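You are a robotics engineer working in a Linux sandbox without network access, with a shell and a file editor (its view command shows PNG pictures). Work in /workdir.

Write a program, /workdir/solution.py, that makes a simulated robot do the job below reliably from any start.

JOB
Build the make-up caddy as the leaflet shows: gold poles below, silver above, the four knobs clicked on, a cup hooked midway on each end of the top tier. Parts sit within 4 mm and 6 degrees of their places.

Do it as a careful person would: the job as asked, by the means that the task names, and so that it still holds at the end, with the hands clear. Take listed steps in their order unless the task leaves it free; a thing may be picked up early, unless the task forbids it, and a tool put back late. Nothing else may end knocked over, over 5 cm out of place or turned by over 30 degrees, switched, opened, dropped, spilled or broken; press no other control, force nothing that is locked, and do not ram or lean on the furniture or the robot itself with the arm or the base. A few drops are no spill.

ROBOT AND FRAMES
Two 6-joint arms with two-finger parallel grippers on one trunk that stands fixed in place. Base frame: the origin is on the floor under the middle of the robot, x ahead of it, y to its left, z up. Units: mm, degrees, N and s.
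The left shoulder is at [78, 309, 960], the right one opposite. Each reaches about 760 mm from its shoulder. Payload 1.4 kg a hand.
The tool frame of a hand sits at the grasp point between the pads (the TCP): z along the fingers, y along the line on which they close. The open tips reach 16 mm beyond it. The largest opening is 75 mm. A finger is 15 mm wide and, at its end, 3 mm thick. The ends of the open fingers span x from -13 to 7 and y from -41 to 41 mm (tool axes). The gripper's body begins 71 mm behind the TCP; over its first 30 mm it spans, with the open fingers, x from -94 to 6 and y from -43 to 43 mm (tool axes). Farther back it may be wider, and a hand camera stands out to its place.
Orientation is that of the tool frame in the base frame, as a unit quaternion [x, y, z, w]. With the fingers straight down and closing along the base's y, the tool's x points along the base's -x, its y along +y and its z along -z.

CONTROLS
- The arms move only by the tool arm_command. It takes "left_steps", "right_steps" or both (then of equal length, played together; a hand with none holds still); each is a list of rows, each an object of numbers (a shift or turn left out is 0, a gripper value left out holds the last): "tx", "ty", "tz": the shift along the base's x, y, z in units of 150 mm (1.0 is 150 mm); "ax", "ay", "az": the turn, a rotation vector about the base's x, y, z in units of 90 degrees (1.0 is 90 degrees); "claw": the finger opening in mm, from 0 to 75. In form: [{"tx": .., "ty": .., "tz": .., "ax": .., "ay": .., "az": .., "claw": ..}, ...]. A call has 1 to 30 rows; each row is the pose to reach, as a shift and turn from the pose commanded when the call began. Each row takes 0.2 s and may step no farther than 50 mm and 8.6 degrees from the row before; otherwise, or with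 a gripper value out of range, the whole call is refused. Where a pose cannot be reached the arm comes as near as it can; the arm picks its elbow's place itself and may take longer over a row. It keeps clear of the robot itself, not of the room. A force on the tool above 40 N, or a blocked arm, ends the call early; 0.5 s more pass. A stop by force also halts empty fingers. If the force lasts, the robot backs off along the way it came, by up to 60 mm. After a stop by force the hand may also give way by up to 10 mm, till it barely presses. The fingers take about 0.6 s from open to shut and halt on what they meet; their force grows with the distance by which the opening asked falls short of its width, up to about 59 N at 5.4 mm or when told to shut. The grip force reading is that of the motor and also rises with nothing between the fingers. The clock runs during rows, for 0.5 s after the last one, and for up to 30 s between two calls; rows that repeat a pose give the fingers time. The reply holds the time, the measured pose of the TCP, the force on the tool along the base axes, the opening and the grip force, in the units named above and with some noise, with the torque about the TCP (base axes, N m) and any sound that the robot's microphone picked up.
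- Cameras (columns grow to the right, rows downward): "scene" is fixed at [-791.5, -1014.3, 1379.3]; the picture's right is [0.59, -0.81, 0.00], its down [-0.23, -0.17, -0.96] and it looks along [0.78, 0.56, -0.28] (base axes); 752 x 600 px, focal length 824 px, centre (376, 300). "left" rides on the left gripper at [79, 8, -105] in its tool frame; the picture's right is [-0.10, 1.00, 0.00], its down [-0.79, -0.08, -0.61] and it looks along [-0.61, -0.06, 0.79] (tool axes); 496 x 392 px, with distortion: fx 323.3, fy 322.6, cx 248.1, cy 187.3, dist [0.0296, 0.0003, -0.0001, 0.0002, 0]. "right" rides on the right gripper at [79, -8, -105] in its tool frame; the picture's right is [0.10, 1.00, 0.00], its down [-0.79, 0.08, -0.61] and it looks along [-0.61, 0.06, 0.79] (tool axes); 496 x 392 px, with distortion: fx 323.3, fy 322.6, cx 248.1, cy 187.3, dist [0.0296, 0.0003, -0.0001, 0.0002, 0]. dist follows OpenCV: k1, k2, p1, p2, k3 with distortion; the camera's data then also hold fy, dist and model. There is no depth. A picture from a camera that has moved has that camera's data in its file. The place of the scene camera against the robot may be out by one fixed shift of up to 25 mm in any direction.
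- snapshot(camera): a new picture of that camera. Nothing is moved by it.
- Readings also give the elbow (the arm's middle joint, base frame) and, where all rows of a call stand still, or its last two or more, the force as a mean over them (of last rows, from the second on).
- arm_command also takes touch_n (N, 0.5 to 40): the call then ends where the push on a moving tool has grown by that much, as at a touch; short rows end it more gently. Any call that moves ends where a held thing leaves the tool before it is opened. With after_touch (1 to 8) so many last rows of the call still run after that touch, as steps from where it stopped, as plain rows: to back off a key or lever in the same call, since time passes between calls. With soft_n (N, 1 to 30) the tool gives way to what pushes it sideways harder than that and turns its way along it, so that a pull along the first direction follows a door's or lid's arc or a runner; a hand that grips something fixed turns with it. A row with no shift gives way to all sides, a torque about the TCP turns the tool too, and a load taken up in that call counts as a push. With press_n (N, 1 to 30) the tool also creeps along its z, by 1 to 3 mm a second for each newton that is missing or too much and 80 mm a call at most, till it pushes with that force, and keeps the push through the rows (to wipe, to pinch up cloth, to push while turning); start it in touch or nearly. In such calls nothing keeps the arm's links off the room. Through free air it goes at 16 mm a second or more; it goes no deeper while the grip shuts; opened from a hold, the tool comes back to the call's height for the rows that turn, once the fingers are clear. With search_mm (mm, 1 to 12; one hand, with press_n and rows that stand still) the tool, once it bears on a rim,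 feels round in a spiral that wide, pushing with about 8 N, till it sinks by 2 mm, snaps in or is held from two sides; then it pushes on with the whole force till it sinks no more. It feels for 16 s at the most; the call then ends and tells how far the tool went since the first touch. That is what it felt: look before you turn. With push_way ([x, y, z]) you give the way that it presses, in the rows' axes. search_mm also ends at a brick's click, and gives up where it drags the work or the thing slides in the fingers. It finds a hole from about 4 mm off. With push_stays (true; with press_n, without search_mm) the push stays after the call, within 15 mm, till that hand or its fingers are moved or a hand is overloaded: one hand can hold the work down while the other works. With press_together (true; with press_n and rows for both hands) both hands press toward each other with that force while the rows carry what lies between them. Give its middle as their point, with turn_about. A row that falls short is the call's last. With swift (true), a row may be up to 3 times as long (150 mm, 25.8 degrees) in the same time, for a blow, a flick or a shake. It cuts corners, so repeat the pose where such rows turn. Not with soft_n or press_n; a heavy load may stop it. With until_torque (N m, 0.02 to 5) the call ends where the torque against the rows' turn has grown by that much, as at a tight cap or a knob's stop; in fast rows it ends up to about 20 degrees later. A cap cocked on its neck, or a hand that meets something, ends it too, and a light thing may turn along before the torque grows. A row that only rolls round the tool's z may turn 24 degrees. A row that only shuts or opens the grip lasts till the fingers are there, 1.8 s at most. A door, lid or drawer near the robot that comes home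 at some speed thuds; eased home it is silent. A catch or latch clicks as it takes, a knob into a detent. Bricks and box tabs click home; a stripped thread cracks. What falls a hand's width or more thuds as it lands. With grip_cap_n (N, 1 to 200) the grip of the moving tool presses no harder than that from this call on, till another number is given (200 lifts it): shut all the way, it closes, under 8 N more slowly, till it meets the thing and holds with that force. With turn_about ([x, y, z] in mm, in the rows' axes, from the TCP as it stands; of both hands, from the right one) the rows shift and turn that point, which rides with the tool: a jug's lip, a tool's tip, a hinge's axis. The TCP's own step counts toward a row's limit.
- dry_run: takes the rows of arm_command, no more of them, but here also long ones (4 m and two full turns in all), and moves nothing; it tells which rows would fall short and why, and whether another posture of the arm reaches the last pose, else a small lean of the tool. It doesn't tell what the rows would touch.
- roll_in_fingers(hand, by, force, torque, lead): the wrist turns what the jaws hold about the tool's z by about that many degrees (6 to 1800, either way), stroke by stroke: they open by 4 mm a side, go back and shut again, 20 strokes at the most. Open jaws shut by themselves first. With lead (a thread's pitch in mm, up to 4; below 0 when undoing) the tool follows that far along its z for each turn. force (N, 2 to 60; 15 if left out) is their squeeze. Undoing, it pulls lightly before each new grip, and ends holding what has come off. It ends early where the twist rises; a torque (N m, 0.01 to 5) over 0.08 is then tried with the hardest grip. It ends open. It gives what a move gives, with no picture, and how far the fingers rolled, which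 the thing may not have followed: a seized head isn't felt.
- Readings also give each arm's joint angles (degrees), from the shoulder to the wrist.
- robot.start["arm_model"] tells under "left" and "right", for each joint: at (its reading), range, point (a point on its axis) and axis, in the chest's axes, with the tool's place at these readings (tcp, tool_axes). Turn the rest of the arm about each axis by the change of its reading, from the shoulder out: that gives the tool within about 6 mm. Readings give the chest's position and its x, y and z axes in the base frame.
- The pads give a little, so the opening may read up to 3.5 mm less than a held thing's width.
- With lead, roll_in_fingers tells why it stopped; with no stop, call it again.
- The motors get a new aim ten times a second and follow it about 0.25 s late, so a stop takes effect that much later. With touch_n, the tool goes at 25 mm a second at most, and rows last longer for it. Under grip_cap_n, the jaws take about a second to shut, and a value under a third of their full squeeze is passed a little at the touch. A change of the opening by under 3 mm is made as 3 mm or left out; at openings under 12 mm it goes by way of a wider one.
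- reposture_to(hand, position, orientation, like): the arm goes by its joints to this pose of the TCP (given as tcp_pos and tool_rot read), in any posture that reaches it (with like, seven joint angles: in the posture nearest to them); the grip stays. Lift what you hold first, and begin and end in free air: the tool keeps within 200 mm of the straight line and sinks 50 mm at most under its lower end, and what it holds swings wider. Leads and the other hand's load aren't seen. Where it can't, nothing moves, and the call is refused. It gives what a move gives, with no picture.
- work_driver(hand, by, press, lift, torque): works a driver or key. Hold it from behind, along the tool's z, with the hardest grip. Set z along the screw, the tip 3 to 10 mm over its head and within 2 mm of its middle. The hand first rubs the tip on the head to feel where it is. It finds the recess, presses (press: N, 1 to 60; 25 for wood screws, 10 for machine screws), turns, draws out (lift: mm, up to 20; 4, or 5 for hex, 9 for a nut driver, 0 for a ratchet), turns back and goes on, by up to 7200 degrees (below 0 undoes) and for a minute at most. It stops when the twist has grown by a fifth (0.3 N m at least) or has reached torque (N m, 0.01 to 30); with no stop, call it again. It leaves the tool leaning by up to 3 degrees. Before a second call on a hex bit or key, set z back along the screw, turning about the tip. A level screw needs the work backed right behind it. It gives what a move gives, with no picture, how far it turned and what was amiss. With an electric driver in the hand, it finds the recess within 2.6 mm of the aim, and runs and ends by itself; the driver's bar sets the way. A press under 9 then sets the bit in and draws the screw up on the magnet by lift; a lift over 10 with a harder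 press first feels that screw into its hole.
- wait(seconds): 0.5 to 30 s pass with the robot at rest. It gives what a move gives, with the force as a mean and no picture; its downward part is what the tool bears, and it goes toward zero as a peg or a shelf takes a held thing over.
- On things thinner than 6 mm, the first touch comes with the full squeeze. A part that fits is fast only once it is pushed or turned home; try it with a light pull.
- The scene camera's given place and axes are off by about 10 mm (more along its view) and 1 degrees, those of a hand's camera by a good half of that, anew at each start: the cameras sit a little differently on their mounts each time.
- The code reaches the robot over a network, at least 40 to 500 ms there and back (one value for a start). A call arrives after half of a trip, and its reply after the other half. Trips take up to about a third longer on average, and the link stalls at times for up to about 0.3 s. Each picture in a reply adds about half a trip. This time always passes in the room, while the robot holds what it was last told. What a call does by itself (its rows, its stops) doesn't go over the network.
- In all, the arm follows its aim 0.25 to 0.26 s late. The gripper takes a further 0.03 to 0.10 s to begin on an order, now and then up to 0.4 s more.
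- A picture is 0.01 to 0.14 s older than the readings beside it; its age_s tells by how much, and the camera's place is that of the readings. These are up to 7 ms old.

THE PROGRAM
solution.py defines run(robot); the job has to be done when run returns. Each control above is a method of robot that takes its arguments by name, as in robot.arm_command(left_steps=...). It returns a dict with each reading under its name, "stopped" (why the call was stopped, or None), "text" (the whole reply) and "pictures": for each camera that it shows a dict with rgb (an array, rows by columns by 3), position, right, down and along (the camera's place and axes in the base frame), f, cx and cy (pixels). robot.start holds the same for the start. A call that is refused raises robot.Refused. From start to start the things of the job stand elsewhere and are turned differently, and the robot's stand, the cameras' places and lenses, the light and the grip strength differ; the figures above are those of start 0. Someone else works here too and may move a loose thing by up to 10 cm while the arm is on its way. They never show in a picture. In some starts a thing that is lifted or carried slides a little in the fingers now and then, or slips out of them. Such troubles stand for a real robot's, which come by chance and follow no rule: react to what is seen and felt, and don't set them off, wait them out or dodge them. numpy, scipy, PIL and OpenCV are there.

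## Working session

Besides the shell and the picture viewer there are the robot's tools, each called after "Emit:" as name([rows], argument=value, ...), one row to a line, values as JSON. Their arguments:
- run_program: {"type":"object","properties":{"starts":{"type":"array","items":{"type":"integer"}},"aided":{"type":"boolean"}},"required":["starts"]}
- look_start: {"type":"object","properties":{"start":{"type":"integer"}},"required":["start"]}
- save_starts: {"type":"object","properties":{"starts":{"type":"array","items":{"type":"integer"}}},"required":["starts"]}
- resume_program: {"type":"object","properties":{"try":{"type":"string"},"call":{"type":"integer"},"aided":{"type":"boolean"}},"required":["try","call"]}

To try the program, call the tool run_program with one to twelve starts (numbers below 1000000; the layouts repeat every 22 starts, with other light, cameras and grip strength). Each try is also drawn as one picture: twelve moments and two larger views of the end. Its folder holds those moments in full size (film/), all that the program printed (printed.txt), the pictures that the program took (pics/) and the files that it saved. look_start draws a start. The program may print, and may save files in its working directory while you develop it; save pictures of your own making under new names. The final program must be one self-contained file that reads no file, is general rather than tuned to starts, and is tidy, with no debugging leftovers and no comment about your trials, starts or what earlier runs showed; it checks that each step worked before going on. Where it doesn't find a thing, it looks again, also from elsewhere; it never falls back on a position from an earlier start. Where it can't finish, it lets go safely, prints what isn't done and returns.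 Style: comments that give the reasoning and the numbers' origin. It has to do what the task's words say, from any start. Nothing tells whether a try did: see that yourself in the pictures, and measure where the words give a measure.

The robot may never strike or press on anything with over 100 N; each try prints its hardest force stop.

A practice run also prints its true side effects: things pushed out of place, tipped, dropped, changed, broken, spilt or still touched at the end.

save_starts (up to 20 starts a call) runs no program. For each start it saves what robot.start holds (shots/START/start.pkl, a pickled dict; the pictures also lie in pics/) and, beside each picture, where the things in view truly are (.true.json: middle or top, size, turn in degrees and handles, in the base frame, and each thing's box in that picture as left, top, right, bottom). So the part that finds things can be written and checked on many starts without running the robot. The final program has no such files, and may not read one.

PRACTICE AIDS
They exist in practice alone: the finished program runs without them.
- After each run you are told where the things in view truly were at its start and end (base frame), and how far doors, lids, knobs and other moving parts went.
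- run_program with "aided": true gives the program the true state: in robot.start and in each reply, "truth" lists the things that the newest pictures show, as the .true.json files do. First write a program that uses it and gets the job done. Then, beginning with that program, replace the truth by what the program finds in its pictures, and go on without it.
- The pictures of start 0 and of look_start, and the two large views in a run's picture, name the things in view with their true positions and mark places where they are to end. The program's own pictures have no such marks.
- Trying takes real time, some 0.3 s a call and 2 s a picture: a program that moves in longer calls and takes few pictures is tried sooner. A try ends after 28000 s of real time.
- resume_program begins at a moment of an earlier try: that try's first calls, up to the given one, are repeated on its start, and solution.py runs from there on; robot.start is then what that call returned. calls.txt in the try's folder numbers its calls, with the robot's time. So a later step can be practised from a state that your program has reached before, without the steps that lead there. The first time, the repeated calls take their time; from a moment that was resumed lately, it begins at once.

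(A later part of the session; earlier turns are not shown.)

```bash
cd /workdir; cat dev/src/70_planning.py
```

```text
# ------------------------------------------------------------------------------------- planning

RANDOM = np.random.default_rng(1)
FAR = 25.0                                                  # clearances beyond this are all alike
SWING = np.array([10, 10, 8, 4.5, 3.5, 2])                  # mm that a degree of each joint moves the hand
DECK_EDGE, DECK_TOP = 175.0, 857.0                          # the deck that the arms stand on
DECK = shift(DECK_EDGE - 100, 0, DECK_TOP - 32), (100, 425, 32)         # boxes: their middle and half sizes
TRUNK = shift(0, 0, 1300), (60, 60, 500)
# The leaflet's easel stands behind the mat's right half; this is a box around it in the mat's frame.
LEAFLET = shift(397, -327, 120) @ turn(Z, -77), (220, 106, 145)


def ball_centres(arm, q, width, load=None):
    """Centres and radii of an arm's balls at read joint angles; `load` adds points in the tool frame."""
    balls = arm_balls(arm.side, round(width))
    if load is not None:
        balls = np.r_[balls, np.c_[np.full(len(load), 6), load, np.zeros(len(load))]]
    frames = link_frames(arm.side, q + arm.offsets)
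    centres = np.empty(q.shape[:-1] + (len(balls), 3))
    for link in set(balls[:, 0]):
        centres[..., balls[:, 0] == link, :] = apply(frames[int(link)], balls[balls[:, 0] == link, 1:4])
    return centres, balls[:, 4] + 3 * (balls[:, 4] > 14)    # the big balls are the rougher fit


def arm_cloud(arm, q, width, load=None):
    centres, radii = ball_centres(arm, q, width, load)
    big = radii > 7
    return np.r_[centres[~big], (centres[big, None] + radii[big, None, None] * BALL).reshape(-1, 3)]


def box_distance(points, T, half_sizes):
    beyond = abs(apply(inverse(T), points)) - half_sizes
    return norm(np.maximum(beyond, 0)) + np.minimum(beyond.max(-1), 0)


class Space:
    """What must not be touched: points on the things, the mat, the table and a few boxes."""

    def __init__(self, mat, clouds, floor=MAT_TOP - MAT_THICKNESS):
        self.mat, self.clouds, self.floor = mat, clouds, floor
        self.tree = cKDTree(np.concatenate([np.zeros((1, 3)), *clouds]), balanced_tree=False, compact_nodes=False)

    def plus(self, *clouds):
        return Space(self.mat, [*self.clouds, *clouds], self.floor)

    def tree_distance(self, centres, radii):
        """From each ball to the nearest of the points."""
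        radii, gaps = np.broadcast_to(radii, centres.shape[:-1]), np.zeros(centres.shape[:-1])
        for group in (radii < 14, radii >= 14):
            gaps[group] = self.tree.query(centres[group], distance_upper_bound=FAR + radii[group].max(initial=0))[0]
        return np.minimum(gaps - radii, FAR)

    def distance(self, centres, radii):
        """From each ball to the nearest thing."""
        boxes = DECK, TRUNK, (self.mat @ LEAFLET[0], LEAFLET[1])
        return np.minimum(self.tree_distance(centres, radii), np.min([box_distance(centres, *b) for b in boxes], 0) - radii)

    def height(self, centres, radii=0.0):
        """From each ball to the mat or the table."""
        above_mat = box_distance(centres, self.mat @ shift(z=-50), (MAT_X, MAT_Y, 50))
        return np.minimum(above_mat, centres[..., Z] - self.floor) - radii

    def gaps(self, arm, q, width, load=None):
        """An arm's clearance, and how far it stays above parts that may lie where they are not known to be."""
        centres, radii = ball_centres(arm, q, width, load)
        return np.stack([np.minimum(self.distance(centres, radii), self.height(centres, radii)).min(-1),
                         (centres[..., Z] - radii).min(-1) - MAT_TOP - BASE_RIM + 5], -1)

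    def clearance(self, arm, q, width, load=None):
        return self.gaps(arm, q, width, load)[..., 0]


def straight(a, b, spacing):
    return a + np.linspace(0, 1, int(norm((b - a) * SWING) / spacing) + 2)[:, None] * (b - a)


def find_path(arm, space, goal, load=None, room=15.0):
    """The joint angles at the corners of a short free way to the goal, or None. It is a random
    roadmap whose legs are checked only when the shortest way uses them."""
    ends = np.array([arm.q, goal])
    at_ends = space.gaps(arm, ends, arm.width, load)

    def free(q):
        # Near an end that is itself tight, the way only has to widen as it leaves.
        needed = (at_ends - 1 + 0.1 * norm((q[:, None] - ends) * SWING)[..., None]).min(1)
        return (space.gaps(arm, q, arm.width, load) >= np.minimum(needed, room)).all(-1)

    if free(straight(*ends, 12)).all():
        return ends
    for count in (150, 600):
        up, back = grid((40, 90, 150), (0, 60, 140))
        tools = forward(arm.side, ends)[:, None]
        away = unit((tools[..., :3, 3] - shoulder(arm.side)) * [1, 1, 0]) * back[:, None]
        raised = backward(arm.side, shift(-away[..., X], -away[..., Y], up) @ tools).reshape(-1, 6)
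        scatter = RANDOM.normal(size=(count, 6)) * [25, 25, 25, 25, 15, 20] * RANDOM.uniform(0.2, 1.3, (count, 1))
        nodes = np.r_[raised, ends[0] + RANDOM.uniform(0, 1, (count, 1)) * (ends[1] - ends[0]) + scatter]
        nodes = nodes[joint_margin(nodes) > 3]
        nodes = np.r_[ends, nodes[free(nodes)]]
        lengths, checked = norm((nodes[:, None] - nodes) * SWING) + 40, set()
        while len(checked) < count:
            previous = dijkstra(lengths, indices=1, return_predecessors=True)[1]
            if previous[0] < 0:
                break
            way = [0]
            while way[-1] != 1:
                way.append(previous[way[-1]])
            for leg in set(itertools.pairwise(way)) - checked:
                checked.add(leg)
                if not free(straight(*nodes[list(leg)], 12)).all():
                    lengths[leg] = lengths[leg[::-1]] = 0           # no leg
                    break
            else:
                return nodes[way]
    return None


def viewpoints(arm, space, targets, distances, tilts, count=6000):
    """Random free postures whose camera faces one of the targets. Gives joints and cameras."""
    def between(limits):
        return RANDOM.uniform(*limits, count)

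    mount = arm.mount.T
    tools = pointing(between((-150, 150)), between(tilts))
    cameras = tools @ mount @ turn(Z, between((-20, 20)))
    # The target shows just beyond the fingertips, where the picture is free all across.
    ray = (cameras[:, :3, :3] @ unit(np.c_[between((-0.1, 0.1)), between((-0.25, -0.1)), np.ones(count)])[..., None])[..., 0]
    cameras[:, :3, 3] = targets[RANDOM.integers(len(targets), size=count)] - ray * between(distances)[:, None]
    q = backward(arm.side, cameras @ inverse(mount)) - arm.offsets
    usable = np.flatnonzero(joint_margin(q) > 6)[:800]
    usable = usable[space.clearance(arm, q[usable], 75) > 20]
    return q[usable], cameras[usable]


def line_of_sight(space, cameras, targets, short_of):
    """For each camera and target, whether the way between is free until so many mm before the target."""
    toward = cameras[:, None, :3, 3] - targets
    points = targets[:, None] + unit(toward)[:, :, None] * np.arange(short_of, 260, 8.0)[:, None]
    beyond = np.arange(short_of, 260, 8.0) > norm(toward)[..., None]
    return ((space.tree.query(points, distance_upper_bound=6)[0] > 5) | beyond).all(-1)


# --------------------------------------------------------------------------------------- grasps

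Grasp = collections.namedtuple("Grasp", "T width opening cost")     # T: the tool in the part's frame
Move = collections.namedtuple("Move", "cost thing arm grasp start goal")
HOVER = {BASE: 45, TIER: 45, GOLD: 70, SILVER: 60, KNOB: 45, CUP: 50}       # the fingers are then clear above it


def finger_drop(tilt):
    """How far the fingertips' lowest corner lies under the TCP."""
    return 16 * math.cos(math.radians(tilt)) + 7 * abs(math.sin(math.radians(tilt)))


@functools.cache
def grasps_of(kind):
    """The ways to hold a part. For round parts, `likenesses` supplies the turn about their axis."""
    found = []
    if kind in (GOLD, SILVER):
        top = GOLD_SHOULDER if kind is GOLD else SILVER_SHOULDER
        holds = (14, 3, 5, 0), (28, 3, 10, 0.3), (28, 0, 12.5, 0.8)        # the last is for a pole that lies
        for (below, across, depth, cost), tilt in itertools.product(holds, range(-140, 141, 10)):
            found.append(Grasp(shift(z=top - below) @ pointing(0, tilt) @ shift(across, 0, -depth), 14, 34,
                               cost + abs(abs(tilt) - 40) / 100))
    if kind is KNOB:        # by the ball, near the tips, since the ball lies only 10 mm above the table
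        for tilt, (depth, opening, cost) in itertools.product(range(-150, 151, 6), ((10, 35, 0), (12.5, 29, 1))):
            found.append(Grasp(shift(z=BALL_HEIGHT) @ pointing(0, tilt) @ shift(1, 0, -depth), 21, opening, cost))
        for way, tilt in itertools.product((0, 180), (-30, -15, 0, 15, 30, 45)):        # end to end, where it is tight
            found.append(Grasp(shift(z=18) @ turn(Y, 90) @ turn(Z, 90 + way) @ pointing(0, tilt) @ shift(z=-10), 36, 46, 2))
    if kind in (BASE, TIER):        # by a wall, as deep as the floor allows
        for heading, tilt in itertools.product((0, 90, 180, 270), (-30, -15, 0, 15, 30, 40, 50, 58)):
            out, length = (TRAY_Y, TRAY_X) if heading % 180 == 0 else (TRAY_X, TRAY_Y)
            for side, along in itertools.product((1, -1), (0, -15, 15) + (-35, 35, -55) * (length == TRAY_X)):
                z = (BASE_RIM if kind is BASE else TIER_RIM) - 18 + finger_drop(tilt)
                found.append(Grasp(turn(Z, heading) @ shift(along, side * (out - WALL / 2), z) @ pointing(0, tilt),
                                   WALL, 22, abs(along) / 50 + out / 200))
    if kind is CUP:
        for way, tilt in itertools.product((0, 180), range(-120, 121, 10)):
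            z, tool = CUP_RIM - 17 + finger_drop(tilt), turn(Z, way) @ pointing(0, tilt)
            found.append(Grasp(shift(-3, 0, 26) @ tool @ shift(z=-4), 2 * CUP_Y, 64, 0.3))                 # across it
            if abs(tilt) <= 60:
                found.append(Grasp(shift(1.4 - CUP_X, 0, z) @ turn(Z, 90) @ tool, WALL, 20, 0.2))     # by a wall
                found += [Grasp(shift(-3, s * (CUP_Y - 1.4), z) @ tool, WALL, 20, 0.6) for s in (1, -1)]
    own = cKDTree(kind.skin)

    def fits(grasp):
        balls = arm_balls(0, grasp.opening)
        balls = balls[balls[:, 0] == 6]
        return (own.query(apply(grasp.T, balls[:, 1:4]))[0] - balls[:, 4] - 8 * (balls[:, 4] > 14)).min() > 3

    return [grasp for grasp in found if fits(grasp)]


def likenesses(kind, T, leans=(0, -12, 12, -24, 24)):
    """The poses that look the same as T. A lying round part keeps only those with y about level."""
    if kind is CUP:
        return T[None]
    if kind in (BASE, TIER):
        return T @ turn(Z, [0, 180])
    if T[Z, Z] > 0.85:
        return T @ turn(Z, np.arange(0, 360, 15))
    return T @ turn(Z, math.degrees(math.atan2(T[Z, Y], T[Z, X])) + np.add(*grid((0, 180), leans)))


def grasp_costs(arm, space, kind, grasps, poses, wanted=True, slack=0):
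    """For each pose and grasp, how awkward it is to come straight down to it; infinite if impossible."""
    tools = poses[:, None] @ np.array([g.T for g in grasps])
    q = backward(arm.side, shift(z=np.array([0, 0.4, 1]) * HOVER[kind])[:, None, None] @ tools) - arm.offsets
    margin = joint_margin(q).min(0) + slack
    costs = np.where((margin > 3) & wanted & (tools[..., Z, Z] < -0.3), 4 * np.exp(-abs(margin) / 6), np.inf)
    for opening, level in itertools.product({g.opening for g in grasps}, q):
        chosen = np.isfinite(costs) & [g.opening == opening for g in grasps]
        if chosen.any():
            balls = ball_centres(arm, level[chosen], opening)
            gap, height = space.distance(*balls).min(-1) + slack, space.height(*balls).min(-1) + slack + 1
            costs[chosen] += np.where((gap > 1) & (height > 0), 2 * np.exp(-abs(gap) / 4) + np.exp(-abs(height) / 1.5), np.inf)
    return costs


def best_of(arm, space, kind, grasps, T, slack=0):
    """For each grasp, its least cost among T's likenesses, and that likeness."""
    poses = likenesses(kind, T)
    costs = grasp_costs(arm, space, kind, grasps, poses, slack=slack)
    return costs.min(0), poses[costs.argmin(0)]


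def ways_to_hold(arms, thing, space, whim):
    """For each arm that can: the grasps, their costs, the likenesses they take, and the slack allowed
    later on. A part in the hand has just its grasp. `whim` adds chance, lest a failure repeat itself."""
    if thing.parent in arms:
        return [(thing.parent, [Grasp(inverse(thing.guess.T), thing.parent.width, thing.parent.opening, 0)], np.zeros(1), [thing.T], 2.5)]
    grasps, ways = grasps_of(thing.kind), []
    for arm in arms:
        costs, starts = best_of(arm, space, thing.kind, grasps, thing.T)
        ways.append((arm, grasps, costs + [g.cost for g in grasps] + RANDOM.uniform(0, whim, len(grasps)), starts, 0))
    return ways


def direct_move(ways, thing, goal, space):
    """The best way to bring a thing to the goal without changing the grasp."""
    moves = []
    for arm, grasps, picks, starts, slack in ways:
        puts, goals = best_of(arm, space, thing.kind, grasps, goal, slack)
        k = (picks + puts).argmin()
        moves.append(Move(picks[k] + puts[k], thing, arm, grasps[k], starts[k], goals[k]))
    return min(moves, key=lambda move: move.cost)


def detour(arms, ways, thing, goal, spots, space, later_space):
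    """The best move to one of the resting spots, from which a second move reaches the goal."""
    kind = thing.kind
    poses = np.array([likenesses(kind, spot, [0]) for spot in spots])

    def at_spots(arm, room, grasps, other_end, slack=0):
        wanted = other_end <= min(np.sort(other_end)[:25].max(), 1e3)
        return (grasp_costs(arm, room, kind, grasps, poses.reshape(-1, 4, 4), wanted, slack) + other_end).reshape(len(spots), -1)

    # Where no second move is in sight, a spot nearer to the goal is still a gain.
    seconds, moves = 30 + norm(spots[:, :3, 3] - goal[:3, 3]) / 20, []
    for arm in arms:
        puts = best_of(arm, later_space, kind, grasps_of(kind), goal)[0] + [g.cost for g in grasps_of(kind)]
        seconds = np.minimum(seconds, at_spots(arm, later_space, grasps_of(kind), puts).min(1))
    for arm, grasps, picks, starts, slack in ways:
        costs = at_spots(arm, space, grasps, picks, slack) + seconds[:, None]
        spot, likeness, k = np.unravel_index(costs.argmin(), (*poses.shape[:2], len(grasps)))
        moves.append(Move(costs.min(), thing, arm, grasps[k], starts[k], poses[spot, likeness]))
    return min(moves, key=lambda move: move.cost)
```

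```bash
cd /workdir; cat dev/src/80_bench.py
```

```text
# ------------------------------------------------------------------------- moving and looking

TABLE_AREA = (-230, 300), (-490, 490)       # where loose parts can lie within reach, in the mat's frame
GONE, DOUBTFUL = 0.22, 0.6                  # a part in its believed place gives a merit of 0.4 to 1


class Trouble(Exception):
    """A step did not work out; the message says how."""


def note(*words):
    print(*words)


class Bench:
    """The robot and all that is known about the table: it moves the arms and looks."""

    def __init__(self, robot):
        self.robot, self.belief, self.heard = robot, Belief(), ""
        self.arms = [Arm(self.belief, name) for name in SIDES]
        self.read(robot.start)
        self.homes = {arm: backward(arm.side, shift(270, 430 * arm.side, 1010) @ pointing(20 * arm.side, 0))
                      for arm in self.arms}
        self.mat = self.new(MAT, None, shift(500, 0, MAT_TOP))
        upright = spread((0.5, 0.5, 0.2), (0.4, 0.4, 0))
        self.parts = [self.new(kind, self.mat, shift(ROW_X, side * y), upright)
                      for kind, side in ((GOLD, 1), (SILVER, -1)) for y in ROW_YS]
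        fittings = [self.new(kind, self.mat, shift(ROW_X, y)) for kind, ys in ((HOLDER, ROW_YS), (PEG, PEG_YS)) for y in ys]
        self.known = [self.mat, *fittings, *self.parts]
        self.base = self.new(BASE, self.mat, np.eye(4))
        self.parts += [self.base] + [self.new(kind, self.mat, np.eye(4)) for kind in [TIER] * 2 + [CUP] * 2 + [KNOB] * 4]
        self.floor = MAT_TOP + GOLD_TIP + 15        # until the table has been seen, the arms stay above all parts
        self.suspect = None                         # a place at which things were not as believed

    def new(self, kind, parent, T, covariance=np.zeros((6, 6))):
        return Thing(self.belief, kind, parent, T, covariance)

    def other(self, arm):
        return self.arms[arm is self.arms[0]]

    def held_by(self, arm):
        return next((thing for thing in self.known if thing.parent is arm), None)

    def free_arms(self):
        return [arm for arm in self.arms if not self.held_by(arm)]

    def missing(self):
        return [part for part in self.parts if part not in self.known]

    def lose(self, thing):
        self.suspect = thing.middle
        thing.put(self.mat, thing.T, 0, 0)
        self.known.remove(thing)

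    def space(self, without=None, around=None):
        """The things that stand, and the arm `around` as it is now."""
        clouds = [apply(thing.T, thing.kind.skin) for thing in self.known[1:]
                  if thing is not without and thing.parent not in self.arms]
        if around:
            clouds.append(arm_cloud(around, around.q, around.width, self.load(around)))
        return Space(self.mat.T, clouds, self.floor)

    def load(self, arm):
        """Some 400 points on what the arm holds, in the tool frame."""
        thing = self.held_by(arm)
        return thing and apply(thing.guess.T, thing.kind.skin[::len(thing.kind.skin) // 400 + 1])

    # ------------------------------------------------------------------------------------ moving

    def read(self, reply):
        self.heard += str(reply.get("heard", ""))
        for arm in self.arms:
            turned = Rotation.from_quat(reply[arm.name + "_tool_rot"]).as_matrix()
            arm.read(pose(turned, reply[arm.name + "_tcp_pos"]))
            arm.width, arm.force = max(reply[arm.name + "_gripper_width"], 0), np.array(reply[arm.name + "_ft_force"])

    def command(self, arm, poses, claw=None, origin=None, **options):
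        """Plays rows through these read poses. They count from the reading, so the lead that the
        command has over the soft arm is kept."""
        origin = arm.reading if origin is None else origin
        rows = [dict(zip(("tx", "ty", "tz", "ax", "ay", "az"),
                         (step_between(origin, T) / [150, 150, 150, 90, 90, 90]).tolist())) for T in poses]
        for row in rows if claw is not None else []:
            row["claw"] = float(claw)
        reply = self.robot.arm_command(**{arm.name + "_steps": rows}, **options)
        self.read(reply)
        thing = self.held_by(arm)
        if thing and arm.width < 0.8:       # the thinnest wall still keeps the jaws 1.9 mm apart
            self.lose(thing)
            raise Trouble(f"the {thing.kind.name} slipped out of the {arm.name} hand")
        if reply["stopped"]:
            self.suspect = arm.T[:3, 3]
            raise Trouble(f"the {arm.name} arm was stopped: {reply['stopped']}")

    def grip(self, arm, opening, force=200):
        self.command(arm, [arm.reading] * 3, opening, grip_cap_n=force)

    def make_room(self, arm, postures, width):
        """Sends the other arm home if it is in the way of these postures."""
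        other = self.other(arm)
        space = Space(self.mat.T, [arm_cloud(other, other.q, other.width, self.load(other))])
        if space.tree_distance(*ball_centres(arm, np.array(postures), width, self.load(arm))).min() < 13:
            self.travel(other, self.homes[other], polite=False)

    def travel(self, arm, goal, claw=None, polite=True):
        """Takes the arm to these joint angles on a free way. The other arm makes room if it must."""
        other = self.other(arm)
        if claw is not None and claw < arm.width - 3:
            self.grip(arm, claw)
        if polite:
            self.make_room(arm, [goal], max(arm.width, claw or 0))
        path = find_path(arm, self.space(around=other), goal, self.load(arm))
        if path is None and polite:
            self.travel(other, self.homes[other], polite=False)
            path = find_path(arm, self.space(around=other), goal, self.load(arm))
        if path is None:
            raise Trouble(f"no free way for the {arm.name} arm")
        self.play(arm, path)
        if claw is not None and claw > arm.width + 3:
            self.grip(arm, claw)

    def play(self, arm, path):
        """Rows of at most 40 mm and 7 degrees along the path; shorter ones toward its ends and corners."""
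        poses = [arm.reading]
        for a, b in itertools.pairwise(path):
            q = straight(a, b, 10)
            steps = np.array([step_between(A, B) for A, B in itertools.pairwise(forward(arm.side, q))])
            effort = np.r_[0, np.cumsum(np.maximum(norm(steps[:, :3]) / 40, norm(steps[:, 3:]) / 7))]
            count = math.ceil(effort[-1] + 1.2)
            speeds = np.minimum(np.minimum(np.arange(count), np.arange(count)[::-1]) + 0.4, 1)
            shares = np.interp(np.cumsum(speeds) / speeds.sum() * effort[-1], effort, np.linspace(0, 1, len(q)))
            poses += list(forward(arm.side, a + shares[:, None] * (b - a)))
        for k in range(0, len(poses) - 1, 30):
            self.command(arm, poses[k + 1:k + 31], origin=poses[k])

    def shift_by(self, arm, step, speed=15):
        """Moves the command straight by a step, so many mm a row."""
        count = min(30, math.ceil(max(norm(step[:3]) / speed, norm(step[3:]) / 4, 1)))
        self.command(arm, [stepped(arm.reading, step * (k + 1) / count) for k in range(count)])

    def servo(self, arm, T, tolerance, tries=2, speed=12):
        """Brings the real tool straight to T; the soft arm falls short, so it is sent on by what is left."""
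        for _ in range(tries):
            step = step_between(arm.T, T)
            if max(norm(step[:3]), norm(step[3:])) > tolerance:
                self.shift_by(arm, step_between(arm.reading, arm.reading_for(T)), speed)

    # ----------------------------------------------------------------------------------- looking

    def picture(self, arm):
        reply = self.robot.snapshot(camera=arm.name)
        picture, self.heard = reply["pictures"][arm.name], self.heard + str(reply.get("heard", ""))
        camera = pose(np.transpose([picture["right"], picture["down"], picture["along"]]), picture["position"])
        arm.read(camera @ inverse(camera_mount(arm.side)))
        return picture

    def view(self, arm, own_slop=False):
        """A new view. One that is to outlast the arm's next move needs a slop of its own."""
        picture = self.picture(arm)
        slop = Guess(self.belief, np.eye(4), SLOP) if own_slop else arm.slop
        blocks = arm.blocks() + self.other(arm).blocks() + [apply(DECK[0], box(*np.outer(DECK[1], (-1, 1))))]
        return View(picture, arm.balance, arm.links(arm.q) + [slop, arm.mount], blocks)

    def fit(self, views, widest=30):
        return fit(self.belief, views, self.known, [thing for thing in self.known if thing.kind is not PEG], widest)

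    def merit(self, seen, views, thing):
        """From 0 to 1, how well the pictures bear out a thing's pose. If little of it shows, it tends to a half."""
        share, count = agreement(seen, thing)
        colour = colour_agreement(views, thing, [other for other in self.known if other is not thing])
        note("      merit", thing.kind.name, share, count, colour)
        return (share * min(1, colour / 0.5) * count + 5) / (count + 10)

    def shake(self, thing, by_chance):
        """Allows that a thing has slid between the pads or been nudged on the table."""
        mover = thing.root()
        if mover.parent in self.arms:
            covariance = mover.doubt((5, 0.5, 5), (2, 8, 2), mover.parent.T)
        else:
            covariance = mover.doubt((6, 6, 1.5), (1.5, 1.5, 3 if mover.kind in (BASE, TIER) else 10))
        mover.guess.loosen(covariance)
        mover.guess.T = mover.guess.T @ twist(by_chance * RANDOM.multivariate_normal(np.zeros(6), covariance))

    def settle(self, views, things):
        """Fits all known things to the views. Those given that fit badly are tried again from other
        poses nearby. Gives their merits."""
        def outcome(start, thing=None, by_chance=0):
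            self.belief.restore(start)
            if thing:
                self.shake(thing, by_chance)
            start, seen = self.belief.saved(), self.fit(views)
            return {thing: self.merit(seen, views, thing) for thing in things}, start, self.belief.saved()

        merits, start, end = outcome(self.belief.saved())
        for thing in things:
            for by_chance in (0, 1, 1, 1.5, 1.5) if merits[thing] < DOUBTFUL else ():
                trial = outcome(start, thing, by_chance)
                if trial[0][thing] > merits[thing] + 0.12:
                    note("    refit", thing.kind.name, merits[thing], trial[0][thing])
                    merits, start, end = trial
                    if merits[thing] > DOUBTFUL:
                        break
        self.belief.restore(end)
        return merits

    def look(self, arms, *things):
        """Takes a picture with each of the arms and makes sure of the things."""
        merits = self.settle([self.view(arm) for arm in arms], things)
        note("    look", [(thing.kind.name, merit) for thing, merit in merits.items()])
        for thing, merit in merits.items():
            if merit < GONE:
                self.suspect = thing.middle
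                raise Trouble(f"the {thing.kind.name} is not where it was")

    def calibrate(self, arm):
        """The camera sits up to 17 mm from its given place. Its own fingers, dark against the wall, show where."""
        self.travel(arm, backward(arm.side, shift(450, 430 * arm.side, 1000) @ pointing(20 * arm.side, 38)))
        count = len(self.belief.guesses)
        for opening in (20, 75):
            self.grip(arm, opening)
            picture = self.picture(arm)
            arm.balance = white_balance([picture])
            body = [corners for link, corners in arm_blocks(arm.side, arm.width)[:1]]
            fingers = [self.new(FINGERS[s], None, shift(y=s * arm.width / 2), spread(0.1, 0.05)) for s in (1, -1)]
            seen = fit(self.belief, [View(picture, arm.balance, [arm.mount], body)], fingers, fingers)
            note("fingers", arm.name, [agreement(seen, finger) for finger in fingers])
        self.belief.forget_from(count)
        arm.lens = View(picture, arm.balance, [arm.mount], [c for link, c in arm_blocks(arm.side, 75) if link == 6])

    def tour(self, spots, count, distances, earlier=()):
        """Takes so many views that between them show the spots as often and as variously as may be."""
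        def shown(arm, cameras):
            seen = apply(inverse(cameras), spots)
            visible = arm.lens.shows(arm.lens.pixels(seen), seen[..., Z])
            toward = cameras[:, None, :3, 3] - spots
            visible &= toward[..., Z] * (spots[:, X] - DECK_EDGE) > -toward[..., X] * (DECK_TOP - spots[:, Z])
            return visible * np.minimum(1, 350 / norm(toward)) ** 2 * (unit(toward)[..., Z] > 0.35), unit(toward)

        space, options, chosen = self.space(), [], []
        for arm in self.free_arms():
            q, cameras = viewpoints(arm, space, spots, distances, (-25, 35), 2500)
            worth, toward = shown(arm, cameras)
            if len(spots) < 40:
                worth = worth * line_of_sight(space, cameras, spots, 45)
            options += [[arm, *option] for option in zip(q, worth, toward)]
        taken = [tuple(a[0] for a in shown(self.arms[0], view.T[None])) for view in earlier]
        for _ in range(min(count, len(options))):
            for worth, toward in taken:
                for option in options:      # a spot that has been seen is worth less, most so from the same side
                    option[2] = option[2] * (1 - worth * (0.3 + 0.6 * np.maximum((option[3] * toward).sum(1), 0) ** 8))
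            arm, q, *last = options.pop(max(range(len(options)), key=lambda k: options[k][2].sum()))
            chosen.append((arm, q))
            taken = [last]
        views = []
        while chosen:
            arm, q = chosen.pop(min(range(len(chosen)), key=lambda k: norm((chosen[k][1] - chosen[k][0].q) * SWING)
                                    + 1e4 * (chosen[k][0] is not chosen[0][0])))
            self.travel(arm, q, 75)
            views.append(self.view(arm, own_slop=True))
        return views

    def ground(self, spacing, around=None, radius=0):
        """Points a little above the mat's level: all over the table, or just around a place."""
        points = apply(self.mat.T, np.stack(grid(*(np.arange(*ends, spacing) for ends in TABLE_AREA), [10]), -1))
        return points if around is None else points[norm(points[:, :2] - around[:2]) < radius]

    def survey(self):
        """Finds the mat, the arms' errors and the loose parts."""
        for arm in self.arms:
            self.calibrate(arm)
        count, views = len(self.belief.guesses), []
        for arm, (x, y, heading) in itertools.product(self.arms, ((300, 330, -5), (280, 150, -25))):
            self.travel(arm, backward(arm.side, shift(x, y * arm.side, 1020) @ pointing(heading * arm.side, 0)))
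            views.append(self.view(arm, own_slop=True))
        rough = rough_mat(views)
        if rough is None:
            raise Trouble("the mat is not to be seen")
        self.mat.guess.reset(rough, spread((25, 25, 1), (0.05, 0.05, 3)))
        views += self.tour(self.ground(35), 12, (280, 450), views)
        prior = self.belief.P.copy()
        fit(self.belief, views, self.known, [self.mat], 60)
        self.belief.P = prior       # the same pictures are used again, with the poles to sharpen the fit
        seen = self.fit(views, 12)
        note("mat", untwist(self.mat.T), agreement(seen, self.mat), [arm.offsets for arm in self.arms])
        self.floor = MAT_TOP + HOOK_TOP + 10        # the poles are known now, and the rest is lower than this
        self.find_missing(views, self.ground(20))
        self.belief.forget_from(count)
        self.floor = self.mat.T[Z, 3] - MAT_THICKNESS

    def find(self, kind, views, area, floor, tries, known):
        """Yields the poses of parts of one kind that rest on a floor. Doubtful places get a closer look."""
        (low, high), loose = (area.min(0), area.max(0)), spread(4, (5, 5, 4 if kind in (BASE, TIER) else 20))
        for poses in itertools.islice(rough_poses(views, kind, (low[X], high[X]), (low[Y], high[Y]), floor, known), tries):
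            merit, T = best_match(views, kind, poses, known, loose)
            note("find", kind.name, merit, T[:3, 3])
            if 0.2 < merit < 0.6:
                middle, near = apply(poses[0], kind.shape.middle), 170 + 1.2 * kind.shape.radius
                closer = self.tour(middle + kind.shape.radius * BALL[:12] * [1, 1, 0], 3, (near, near + 70))
                views += closer
                self.fit(closer, 8)
                merit, T = best_match(views, kind, poses + [T], known, loose)
                note("  closer", merit, T[:3, 3])
            if merit > 0.45:
                yield T

    def found(self, thing, T, views):
        thing.put(self.mat, T, 3, 4)
        self.known.append(thing)
        fit(self.belief, views, self.known, [thing], 6)

    def find_missing(self, views, area):
        """Seeks the missing parts on the table, and then in the trays."""
        for kind in (BASE, TIER, CUP, KNOB, GOLD, SILVER):
            floors = [(area, self.mat.T[Z, 3] - 2)]
            floors += [(apply(tray.T, tray.kind.shape.points), tray.T[Z, 3] + (17.5 if tray.kind is BASE else 2))
                       for tray in self.known if tray.kind in (BASE, TIER) and kind not in (BASE, TIER)]
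            for points, floor in floors:
                missing = [part for part in self.missing() if part.kind is kind]
                for thing, T in zip(missing, self.find(kind, views, points, floor, len(missing) + 4, self.known)):
                    self.found(thing, T, views)
```

```bash
cd /workdir; cat dev/src/90_job.py
```

```text
# -------------------------------------------------------------------------------------- the job

# A place in the caddy: the leaflet's step, the part's kind, which place carries it, its pose on that
# carrier, and how far it slides from first touch to home.
Place = collections.namedtuple("Place", "name step kind carrier T depth")
TRIES = 6               # for each place
CUP_PLAY = 4.0          # the hook's slot is 6 mm wide, the tier's wall 2


def caddy_places():
    """In the leaflet's order. The base will stand with its +y side away from the robot; the corners
    on that side come first, as the near poles would be in the way of the hand."""
    def corners(step, kind, carrier, z, depth):
        return [Place(f"{kind.name} {k + 1}", step, kind, carrier, shift(*xy, z), depth) for k, xy in enumerate(CORNERS)]

    gold_pin, silver_pin = GOLD_TIP - GOLD_SHOULDER, SILVER_TIP - SILVER_SHOULDER
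    cup = shift(-TRAY_X - CUP_X, 0, TIER_RIM - CUP_RIM)     # against the wall, where it hangs upright
    places = [Place("base", 1, BASE, None, np.eye(4), 0),
              *corners(2, GOLD, "base", SOCKET_FLOOR, SOCKET_TOP - SOCKET_FLOOR),
              Place("lower tier", 3, TIER, "base", shift(z=SOCKET_FLOOR + GOLD_SHOULDER), gold_pin),
              *corners(4, SILVER, "lower tier", BOSS_TOP, gold_pin - BOSS_TOP),
              Place("upper tier", 5, TIER, "lower tier", shift(z=BOSS_TOP + SILVER_SHOULDER), silver_pin),
              *corners(6, KNOB, "upper tier", BOSS_TOP, silver_pin - BOSS_TOP),
              *(Place(f"cup {k + 1}", 6, CUP, "upper tier", turn(Z, 180 * k) @ cup, CUP_RIM - LIP_END) for k in (0, 1))]
    return {place.name: place for place in places}


PLACES = caddy_places()


def pose_in_caddy(place):
    return place.T if place.carrier is None else pose_in_caddy(PLACES[place.carrier]) @ place.T


def nearest_likeness(kind, T, wanted):
    """The likeness of T that is turned most nearly like `wanted`."""
    if kind in (GOLD, SILVER, KNOB):
        M = inverse(T) @ wanted
        return T @ turn(Z, math.degrees(math.atan2(M[Y, X] - M[X, Y], M[X, X] + M[Y, Y])))
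    return max(likenesses(kind, T), key=lambda L: np.trace(L[:3, :3].T @ wanted[:3, :3]))


def miss(thing, goal):
    """The step from the goal to where the thing is."""
    return step_between(goal, nearest_likeness(thing.kind, thing.T, goal))


class Builder(Bench):
    def __init__(self, robot):
        super().__init__(robot)
        self.filled = {}                        # place name -> the part in it
        self.failures = collections.Counter()   # by place name
        self.site, self.whim = None, 0.0
        self.picked_at = {}                     # part -> the pose from which it was last taken

    def loose(self, *kinds):
        return [part for part in self.parts if part in self.known and part not in self.filled.values()
                and (part.kind in kinds or not kinds)]

    def goal(self, place):
        return self.site if place.carrier is None else self.filled[place.carrier].T @ place.T

    def caddy_cloud(self):
        """Points on the finished caddy."""
        site = self.base.T if self.filled else self.site
        return np.concatenate([apply(site @ pose_in_caddy(place), place.kind.skin) for place in PLACES.values()])[::2]

    def sits(self, thing, place):
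        """The task allows 4 mm and 6 degrees."""
        off = miss(thing, self.goal(place))
        return norm(thing.middle - apply(self.goal(place), thing.kind.shape.middle)) < 3.5 and norm(off[3:]) < 5.5

    # ---------------------------------------------------------------------------------- handling

    def approach(self, arm, tool, height, opening):
        """Takes the hand to a height above a pose of the tool; from there it will go straight down and up."""
        self.make_room(arm, [arm.joints_for(tool)], opening)
        self.travel(arm, arm.joints_for(shift(z=height) @ tool), None if self.held_by(arm) else opening)
        arm.opening, arm.way_up = opening, tool[Z, 3] + height

    def rise(self, arm):
        self.servo(arm, shift(z=arm.way_up - arm.T[Z, 3]) @ arm.T, 4)
        arm.way_up = None

    def allow_slide(self, thing, mm):
        thing.loosen((mm, 0.3 * mm, mm), (0.4 * mm, 1.3 * mm, 0.4 * mm), thing.parent.T)

    def allow_nudge(self):
        self.base.loosen((1, 1, 0.1), (0.1, 0.1, 0.7))

    def pick(self, move):
        arm, thing, grasp = move.arm, move.thing, move.grasp
        if thing.parent is arm:
            return

        def start():
            return nearest_likeness(thing.kind, thing.T, move.start)

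        self.approach(arm, start() @ grasp.T, HOVER[thing.kind], grasp.opening)
        thing.loosen((1.5, 1.5, 0.2), (0.3, 0.3, 1.5))
        for height, tolerance in ((22, 2), (0, 0.9)):
            self.look([arm], thing)
            note("  pick", thing.kind.name, miss(thing, move.start))
            if norm(miss(thing, move.start)[:3]) > 8:
                raise Trouble(f"the {thing.kind.name} has moved")
            self.servo(arm, shift(z=height) @ start() @ grasp.T, tolerance, 2 if height else 3, 10)
        note("  at", step_between(arm.T, start() @ grasp.T), arm.force)
        self.suspect = thing.middle
        if norm(step_between(arm.T, start() @ grasp.T)[:3]) > 5:
            raise Trouble(f"the hand does not get down to the {thing.kind.name}")
        self.grip(arm, 0, 20 if grasp.width > 40 else 200)         # gently across the thin cup
        note("  width", arm.width, grasp.width)
        if not max(0.8, grasp.width - 4) < arm.width < grasp.width + 3:
            raise Trouble(f"the grip missed the {thing.kind.name}")
        self.suspect, self.picked_at[thing] = None, thing.T
        held = inverse(arm.T) @ start()
        held[Y, 3] -= (held @ grasp.T)[Y, 3]                        # the jaws have centred it
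        thing.put(arm, arm.T @ held, (1.5, 0.5, 1.5), (1.5, 3, 1.5), arm.T @ shift(z=8))
        self.rise(arm)
        self.look([arm], thing)
        note("  held", untwist(thing.guess.T @ grasp.T), arm.width)

    def release(self, arm, parent, T, *doubt):
        self.held_by(arm).put(parent, T, *doubt)
        self.grip(arm, arm.opening)
        self.rise(arm)

    def set_down(self, move):
        arm, thing = move.arm, move.thing

        def tool(height):
            return shift(z=height) @ move.goal @ inverse(thing.guess.T)

        self.approach(arm, tool(0), HOVER[thing.kind], move.grasp.opening)
        for height, speed in ((8, 12), (-1, 5)):
            self.allow_slide(thing, 1)
            self.look([arm], thing)
            self.servo(arm, tool(height), 1.5, 2, speed)
        note("  down", miss(thing, move.goal), arm.force)
        self.release(arm, self.mat, move.goal, (3, 3, 0.3), (0.5, 0.5, 8))
        self.look([arm], thing)
        note("  rests", miss(thing, move.goal))

    def watch(self, watcher, worker, move, place):
        """Sends the watcher to where it sees the joint from the side, clear of the worker's way down."""
        tool = move.goal @ inverse(move.thing.guess.T)
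        ends = [worker.joints_for(shift(z=height) @ tool) for height in (0, HOVER[place.kind])]
        clouds = [arm_cloud(worker, q, move.grasp.opening, self.load(worker)) for q in ends]
        big = place.kind is TIER
        target = apply(move.goal, [[0, 0, 15 if big else place.depth + (25 if place.kind is CUP else 4)]])
        space = self.space(around=worker).plus(*clouds)
        q, cameras = viewpoints(watcher, space, target, (230, 330) if big else (150, 320), (-5, 50))
        q, cameras = np.r_[q, [watcher.q]], np.r_[cameras, [watcher.T @ watcher.mount.T]]
        seen = apply(inverse(cameras), target)[:, 0]
        toward, own = cameras[:, :3, 3] - target, (tool @ worker.mount.T)[:3, 3] - target[0]
        crossing = abs(cross(unit(toward * [1, 1, 0]), unit(own * [1, 1, 0]))[:, Z])
        free = line_of_sight(self.space().plus(arm_cloud(worker, ends[0], worker.width)), cameras, target, 16)[:, 0]
        shown = watcher.lens.shows(watcher.lens.pixels(seen), seen[:, Z]) & (abs(unit(seen)[:, X]) < 0.3)
        merit = (crossing - norm(toward) / 300 - abs(unit(toward)[:, Z] - 0.5) - norm((q - watcher.q) * SWING) / 4000
                 + 2 * free + 3 * shown + RANDOM.uniform(0, self.whim / 3, len(q)))
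        merit[-1] += 0.1 - 9 * (space.clearance(watcher, watcher.q, watcher.width) < 15)       # staying put
        note("  watch", merit.max() - 5, len(q), toward[merit.argmax()])
        if merit.argmax() < len(q) - 1:
            self.travel(watcher, q[merit.argmax()], 75)

    def push_home(self, arm, place, tool, height):
        """Lowers the held part till it bears, and presses a knob on till it snaps. Gives whether that
        worked. Under load the soft wrist would drag the light caddy sideways, so each step also steers
        back onto the line, and in the end the command goes back the way it came."""
        sent, idle = arm.reading, arm.force[Z]

        def push(ahead):
            nonlocal sent
            step = ahead + step_between(arm.reading, arm.reading_for(tool(height())))
            sent = stepped(sent, step)
            self.shift_by(arm, step, 3)
            note("  push", miss(self.held_by(arm), self.goal(place)), arm.force, arm.reading[Z, 3] - sent[Z, 3], self.heard)

        # Friction alone accounts for about 3 N in the force reading and 4 mm of lag.
        self.heard = ""
        while arm.force[Z] - idle < 4.5 and arm.reading[Z, 3] - sent[Z, 3] < 8 and height() > -6:
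            push(np.array([0, 0, -5, 0, 0, 0]))
        home, bearing = -6 < height() < 3.5, height() + FLEX * (arm.force[Z] - idle)
        if home and place.kind is KNOB:
            for newtons in [5] + [3] * 10:              # it takes about 14 N; the task names 30 at the most
                if not self.snapped() and arm.force[Z] < 30:
                    push(arm.lead_for(newtons))
            home, bearing = self.snapped(), bearing - 1.5
        back = step_between(sent, arm.reading_for(tool(bearing)))
        count = math.ceil(max(norm(back[:3]) / 8, norm(back[3:]) / 3))
        self.command(arm, [stepped(sent, back * (k + 1) / count) for k in range(count)], origin=sent)
        note("  eased", miss(self.held_by(arm), self.goal(place)), arm.force, home, self.heard)
        return home

    def snapped(self):
        return max(self.heard.rfind("snap"), self.heard.rfind("click")) > self.heard.rfind("pop")

    def insert(self, move, place):
        arm, thing, carrier = move.arm, move.thing, self.filled[place.carrier]
        both, aside = [arm, self.other(arm)], np.zeros(2)

        def goal():
            return nearest_likeness(place.kind, self.goal(place), move.goal)

        def height():
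            return miss(thing, goal())[Z]

        def tool(z):
            # A cup comes down with the wall in the middle of its slot, and only then goes up against it.
            out = CUP_PLAY / 2 * (place.kind is CUP and z > 7)
            return shift(*aside * (z > place.depth - 4), z) @ goal() @ shift(-out) @ inverse(thing.guess.T)

        self.watch(both[1], arm, move, place)
        self.allow_nudge()
        self.look(both[1:], carrier)
        self.approach(arm, tool(0), max(HOVER[thing.kind], place.depth + 18), move.grasp.opening)
        for attempt in range(4):
            self.allow_slide(thing, 1.5 + attempt)
            self.look(both, thing, carrier)
            note("  hover", untwist(thing.guess.T @ move.grasp.T))
            for gap in (12, 3, 3, 3):
                self.servo(arm, tool(place.depth + gap), 0.8 if gap < 5 else 2, speed=10)
                self.allow_slide(thing, 0.4)
                believed = miss(thing, goal())
                self.look(both, thing, carrier)
                note("  gap", gap, miss(thing, goal()), miss(thing, goal()) - believed)
                if gap < 5 and norm(miss(thing, goal()) - believed) < 1:
                    break
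            self.servo(arm, tool(place.depth + 3), 0.8)
            if self.push_home(arm, place, tool, height):
                break
            self.servo(arm, shift(z=place.depth + 14 - height()) @ arm.T, 3, speed=6)
            self.allow_nudge()
            aside = 1.2 * attempt * unit(RANDOM.normal(size=2))     # in case the pictures mislead
        else:
            raise Trouble(f"the {thing.kind.name} does not go home")
        self.release(arm, carrier, goal(), 1.5, 2.5)
        self.allow_nudge()
        if place.kind is KNOB and self.snapped():       # pulling at it now would lift the tier
            self.seat(thing, place)
        self.look(both, thing)
        note("  seated", miss(thing, goal()), self.heard)
        if not thing.seated:
            if place.kind is KNOB or not self.sits(thing, place):
                raise Trouble(f"the {thing.kind.name} does not sit right")
            self.seat(thing, place)

    def seat(self, thing, place):
        """The fits hold a part more exactly than a picture can tell; only a cup has play."""
        carrier = self.filled[place.carrier]
        thing.put(carrier, *((thing.T, 1, 1.5) if place.kind is CUP else (self.goal(place), 0.4, 0.4)))
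        thing.seated, self.filled[place.name] = True, thing

    # ---------------------------------------------------------------------------------- planning

    def resting_spots(self, thing, space, count=90):
        """Free places on the mat within reach, the roomiest of many random ones."""
        kind, rest = thing.kind, resting_poses(thing.kind)[thing.kind in (GOLD, SILVER)]
        x, y, yaw = (RANDOM.uniform(-limit, limit, 1500) for limit in (MAT_X, MAT_Y, 180))
        spots = self.mat.T @ shift(x, y) @ turn(Z, yaw) @ rest
        spots = spots[spots[:, X, 3] < 620]
        points = apply(spots, kind.skin[::len(kind.skin) // 60])
        on_mat = (abs(apply(inverse(self.mat.T), points)[..., :2]) < [MAT_X - 3, MAT_Y - 3]).all((1, 2))
        room = space.distance(points[on_mat], 15.0).min(1) + 15
        return spots[on_mat][np.argsort(-room, kind="stable")[:min(count, (room > 10).sum())]]

    def stopover(self, thing, goal):
        """The best move that puts a thing down somewhere, to be taken anew."""
        space = self.space(without=thing)
        later = space if thing is self.base else space.plus(self.caddy_cloud())
        spots = self.resting_spots(thing, later)
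        if not len(spots):
            return Move(np.inf, thing, None, None, None, None)
        return detour(self.arms, ways_to_hold(self.arms, thing, space, self.whim), thing, goal, spots, space,
                      later if thing.kind is KNOB else space)

    def put_aside(self, move):
        note(" detour", move.cost, move.arm and move.arm.name, move.arm and move.goal[:3, 3])
        if move.cost == np.inf:
            raise Trouble(f"no grasp brings the {move.thing.kind.name} to its place")
        self.pick(move)
        self.set_down(move)

    def fetch(self, things, goal):
        """Picks up the handiest of the things in a grasp that reaches the goal, if need be after stopovers."""
        things = [thing for thing in things if thing.parent in self.arms] or things
        for _ in range(4):
            moves = []
            for thing in things:
                space = self.space(without=thing)
                moves.append(direct_move(ways_to_hold(self.arms, thing, space, self.whim), thing, goal, space))
            move = min(moves, key=lambda m: (m.cost, norm(m.thing.middle - goal[:3, 3])))
            note(" direct", [m.cost for m in moves], move.arm.name)
            stop = self.stopover(move.thing, goal) if move.cost > 6 else move      # 6: within mm of a limit
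            if move.cost < stop.cost + 1:
                self.pick(move)
                return move
            self.put_aside(stop)
            things = [move.thing]
        raise Trouble(f"no grasp brings the {things[0].kind.name} to its place")

    def choose_site(self):
        """Where the caddy is to stand: across the robot's front, near enough for both arms, its feet
        on the mat, clear of poles, pegs and tiers, and with few small parts to clear away."""
        x, y = grid(np.arange(-100, 100, 5), np.arange(-60, 61, 5))
        sites = self.mat.T @ shift(x, y) @ turn(Z, -90)
        costs = abs(sites[:, X, 3] - 430) / 40 + abs(sites[:, Y, 3]) / 40
        feet = np.array([[x, y, 4] for x, y in CORNERS])
        for thing in self.known[1:]:
            points = apply(inverse(sites), apply(thing.T, thing.kind.skin[::len(thing.kind.skin) // 40 + 1]))
            if thing.kind is PEG:
                costs += 20 * (norm(points[:, :, None] - feet).min((1, 2)) < 14)
            elif thing is not self.base and thing.parent not in self.arms:
                gap = norm(np.maximum(abs(points[..., :2]) - [TRAY_X, TRAY_Y], 0)).min(1)
                costs += 0.4 * (gap < 40) if thing.kind in (KNOB, CUP) else 20 * (gap < 8) + np.exp(-gap / 15)
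        self.site = sites[costs.argmin()]
        note("site", self.site[:3, 3], costs.min())

    def clear_site(self):
        """Takes away what lies on the site, and what the caddy would put out of reach."""
        caddy = self.caddy_cloud()
        for thing in sorted(self.loose(CUP, KNOB), key=lambda thing: thing.parent not in self.arms):
            space = self.space(without=thing).plus(caddy)
            under = cKDTree(apply(self.site, BASE.skin)[:, :2]).query(thing.middle[:2])[0] < 15 + thing.kind.shape.radius
            cost = min(best_of(arm, space, thing.kind, grasps_of(thing.kind), thing.T)[0].min() for arm in self.arms)
            note("prepare", thing.kind.name, thing.middle, under, cost)
            if under or cost > 3 or thing.parent in self.arms:
                goals = [self.site @ pose_in_caddy(place) for place in PLACES.values() if place.kind is thing.kind]
                move = self.stopover(thing, min(goals, key=lambda T: norm(T[:3, 3] - thing.middle)))
                if under or move.cost < np.inf:
                    self.put_aside(move)

    def fill(self, place):
        note("==", place.name)
        if not self.loose(place.kind):
            self.search(None)
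        if not self.loose(place.kind):
            raise Trouble(f"no {place.kind.name} is to be found")
        if place.kind is not BASE:
            return self.insert(self.fetch(self.loose(place.kind), self.goal(place)), place)
        if self.base.parent not in self.arms:
            self.choose_site()
            self.clear_site()
        self.set_down(self.fetch([self.base], self.site))
        off = miss(self.base, self.site)
        if norm(off[:3]) > 12 or norm(off[3:5]) > 2:
            raise Trouble("the base does not stand right")
        self.base.put(self.mat, nearest_likeness(BASE, self.base.T, self.site), (1, 1, 0.3), (0.2, 0.2, 0.5))
        self.filled[place.name] = self.base

    # -------------------------------------------------------------------------- checks and rescue

    def refind_caddy(self, views, area):
        """A caddy that has been shifted is found again by its topmost tray."""
        tray = [thing for thing in self.filled.values() if thing.kind in (BASE, TIER)][-1]
        if self.settle(views, [tray])[tray] < DOUBTFUL - 0.15:
            rest = [thing for thing in self.known if not thing.rides_on(self.base)]
            for T in itertools.islice(self.find(tray.kind, views, area, tray.T[Z, 3], 2, rest), 1):
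                x, y, _, _, _, yaw = step_between(tray.T, nearest_likeness(tray.kind, T, tray.T))
                self.base.put(self.mat, stepped(self.base.T, np.array([x, y, 0, 0, 0, yaw])), (3, 3, 0.5), (0.3, 0.3, 2))
                if len(self.filled) == 1:
                    self.filled.clear()

    def review(self, views, things):
        """Makes sure of the things. What is gone becomes missing, and what sits badly becomes loose again."""
        top = max((PLACES[name].step for name in self.filled), default=0)
        for thing in things:
            thing.loosen(*((1, 1.5) if thing.seated else (0.5, 0.5)))
        places = {thing: PLACES[name] for name, thing in self.filled.items()}
        for thing, merit in self.settle(views, things).items():
            place = places.get(thing)
            note("  review", thing.kind.name, merit, place and miss(thing, self.goal(place)))
            if place and place.step == top and (merit < GONE or place.kind is CUP and not self.sits(thing, place)):
                thing.seated, place = False, None
                del self.filled[places[thing].name]
            if merit < GONE and not place:
                self.lose(thing)

    def search(self, around):
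        """Looks round a place where something was amiss, and all over the table if parts are still missing."""
        count, area = len(self.belief.guesses), self.ground(20, around, 170)
        things = [thing for thing in self.parts if thing in self.known and thing.parent not in self.arms
                  and (around is None or norm((thing.middle - around)[:2]) < 130 + thing.kind.shape.radius)]
        spots = np.concatenate([self.ground(35, around, 170)] + [thing.middle + 15 * BALL[:2] for thing in things])
        views = self.tour(spots, 12 if around is None else 6, (260, 420))
        if self.filled and self.base in things:
            self.refind_caddy(views, area)
        self.review(views, things)
        for thing in self.missing():        # it may have dropped back where it came from, or into a place
            poses = [self.goal(place) for place in PLACES.values() if place.kind is thing.kind
                     and place.carrier in self.filled and place.name not in self.filled]
            for T in poses + [self.picked_at.get(thing, thing.T)]:
                merit, T = best_match(views, thing.kind, [T], self.known, spread(3, 4))
                if merit > 0.5 and thing not in self.known:
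                    self.found(thing, T, views)
        self.find_missing(views, area)
        self.belief.forget_from(count)
        self.suspect = None
        if self.missing() and around is not None:
            self.search(None)

    def recover(self):
        """After trouble: the hands come up, and what is in doubt is looked at."""
        for arm in self.arms:
            if arm.way_up is not None:
                if not self.held_by(arm):
                    self.grip(arm, arm.opening)
                self.rise(arm)
        if self.suspect is not None:
            self.search(self.suspect)

    def inspect(self):
        """Looks at the caddy from all round."""
        count, things = len(self.belief.guesses), list(self.filled.values())
        spots = np.concatenate([thing.middle + 10 * BALL[:2] for thing in things if thing.kind not in (BASE, TIER)])
        self.allow_nudge()
        self.review(self.tour(spots, 4, (230, 330)), things)
        self.belief.forget_from(count)

    def next_place(self):
        """The first open place of the leaflet's current step that has not been given up."""
        places = [place for place in PLACES.values() if place.name not in self.filled]
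        return next((place for place in places if place.step == places[0].step and self.failures[place.name] < TRIES), None)

    def attempt(self, name, action):
        self.whim = 0.02 + 0.4 * self.failures[name]
        try:
            self.recover()
            action()
        except (Trouble, self.robot.Refused) as trouble:
            print(f"{name}: {trouble}")
            note("TROUBLE", name, trouble)
            self.failures[name] += 1

    def build(self):
        self.survey()
        for _ in range(3):
            while place := self.next_place():
                self.attempt(place.name, lambda: self.next_place() is place and self.fill(place))
            if len(self.filled) > 1:
                self.attempt("inspection", self.inspect)
            if not self.next_place():
                break

    def finish(self):
        """Puts down what a hand still holds and takes the hands clear."""
        for arm in self.arms:
            for _ in range(2):
                if thing := self.held_by(arm):
                    self.attempt("letting go", lambda: self.put_aside(self.stopover(thing, thing.T)))
        self.suspect = None
        for arm in self.arms:
            self.attempt("leaving", lambda: self.travel(arm, self.homes[arm]))


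def run(robot):
    builder = Builder(robot)
    try:
        builder.build()
    except (Trouble, robot.Refused) as trouble:
        print(trouble)
    builder.finish()
    undone = [name for name in PLACES if name not in builder.filled]
    print("Not done: " + ", ".join(undone) if undone else "The caddy is built.")
```

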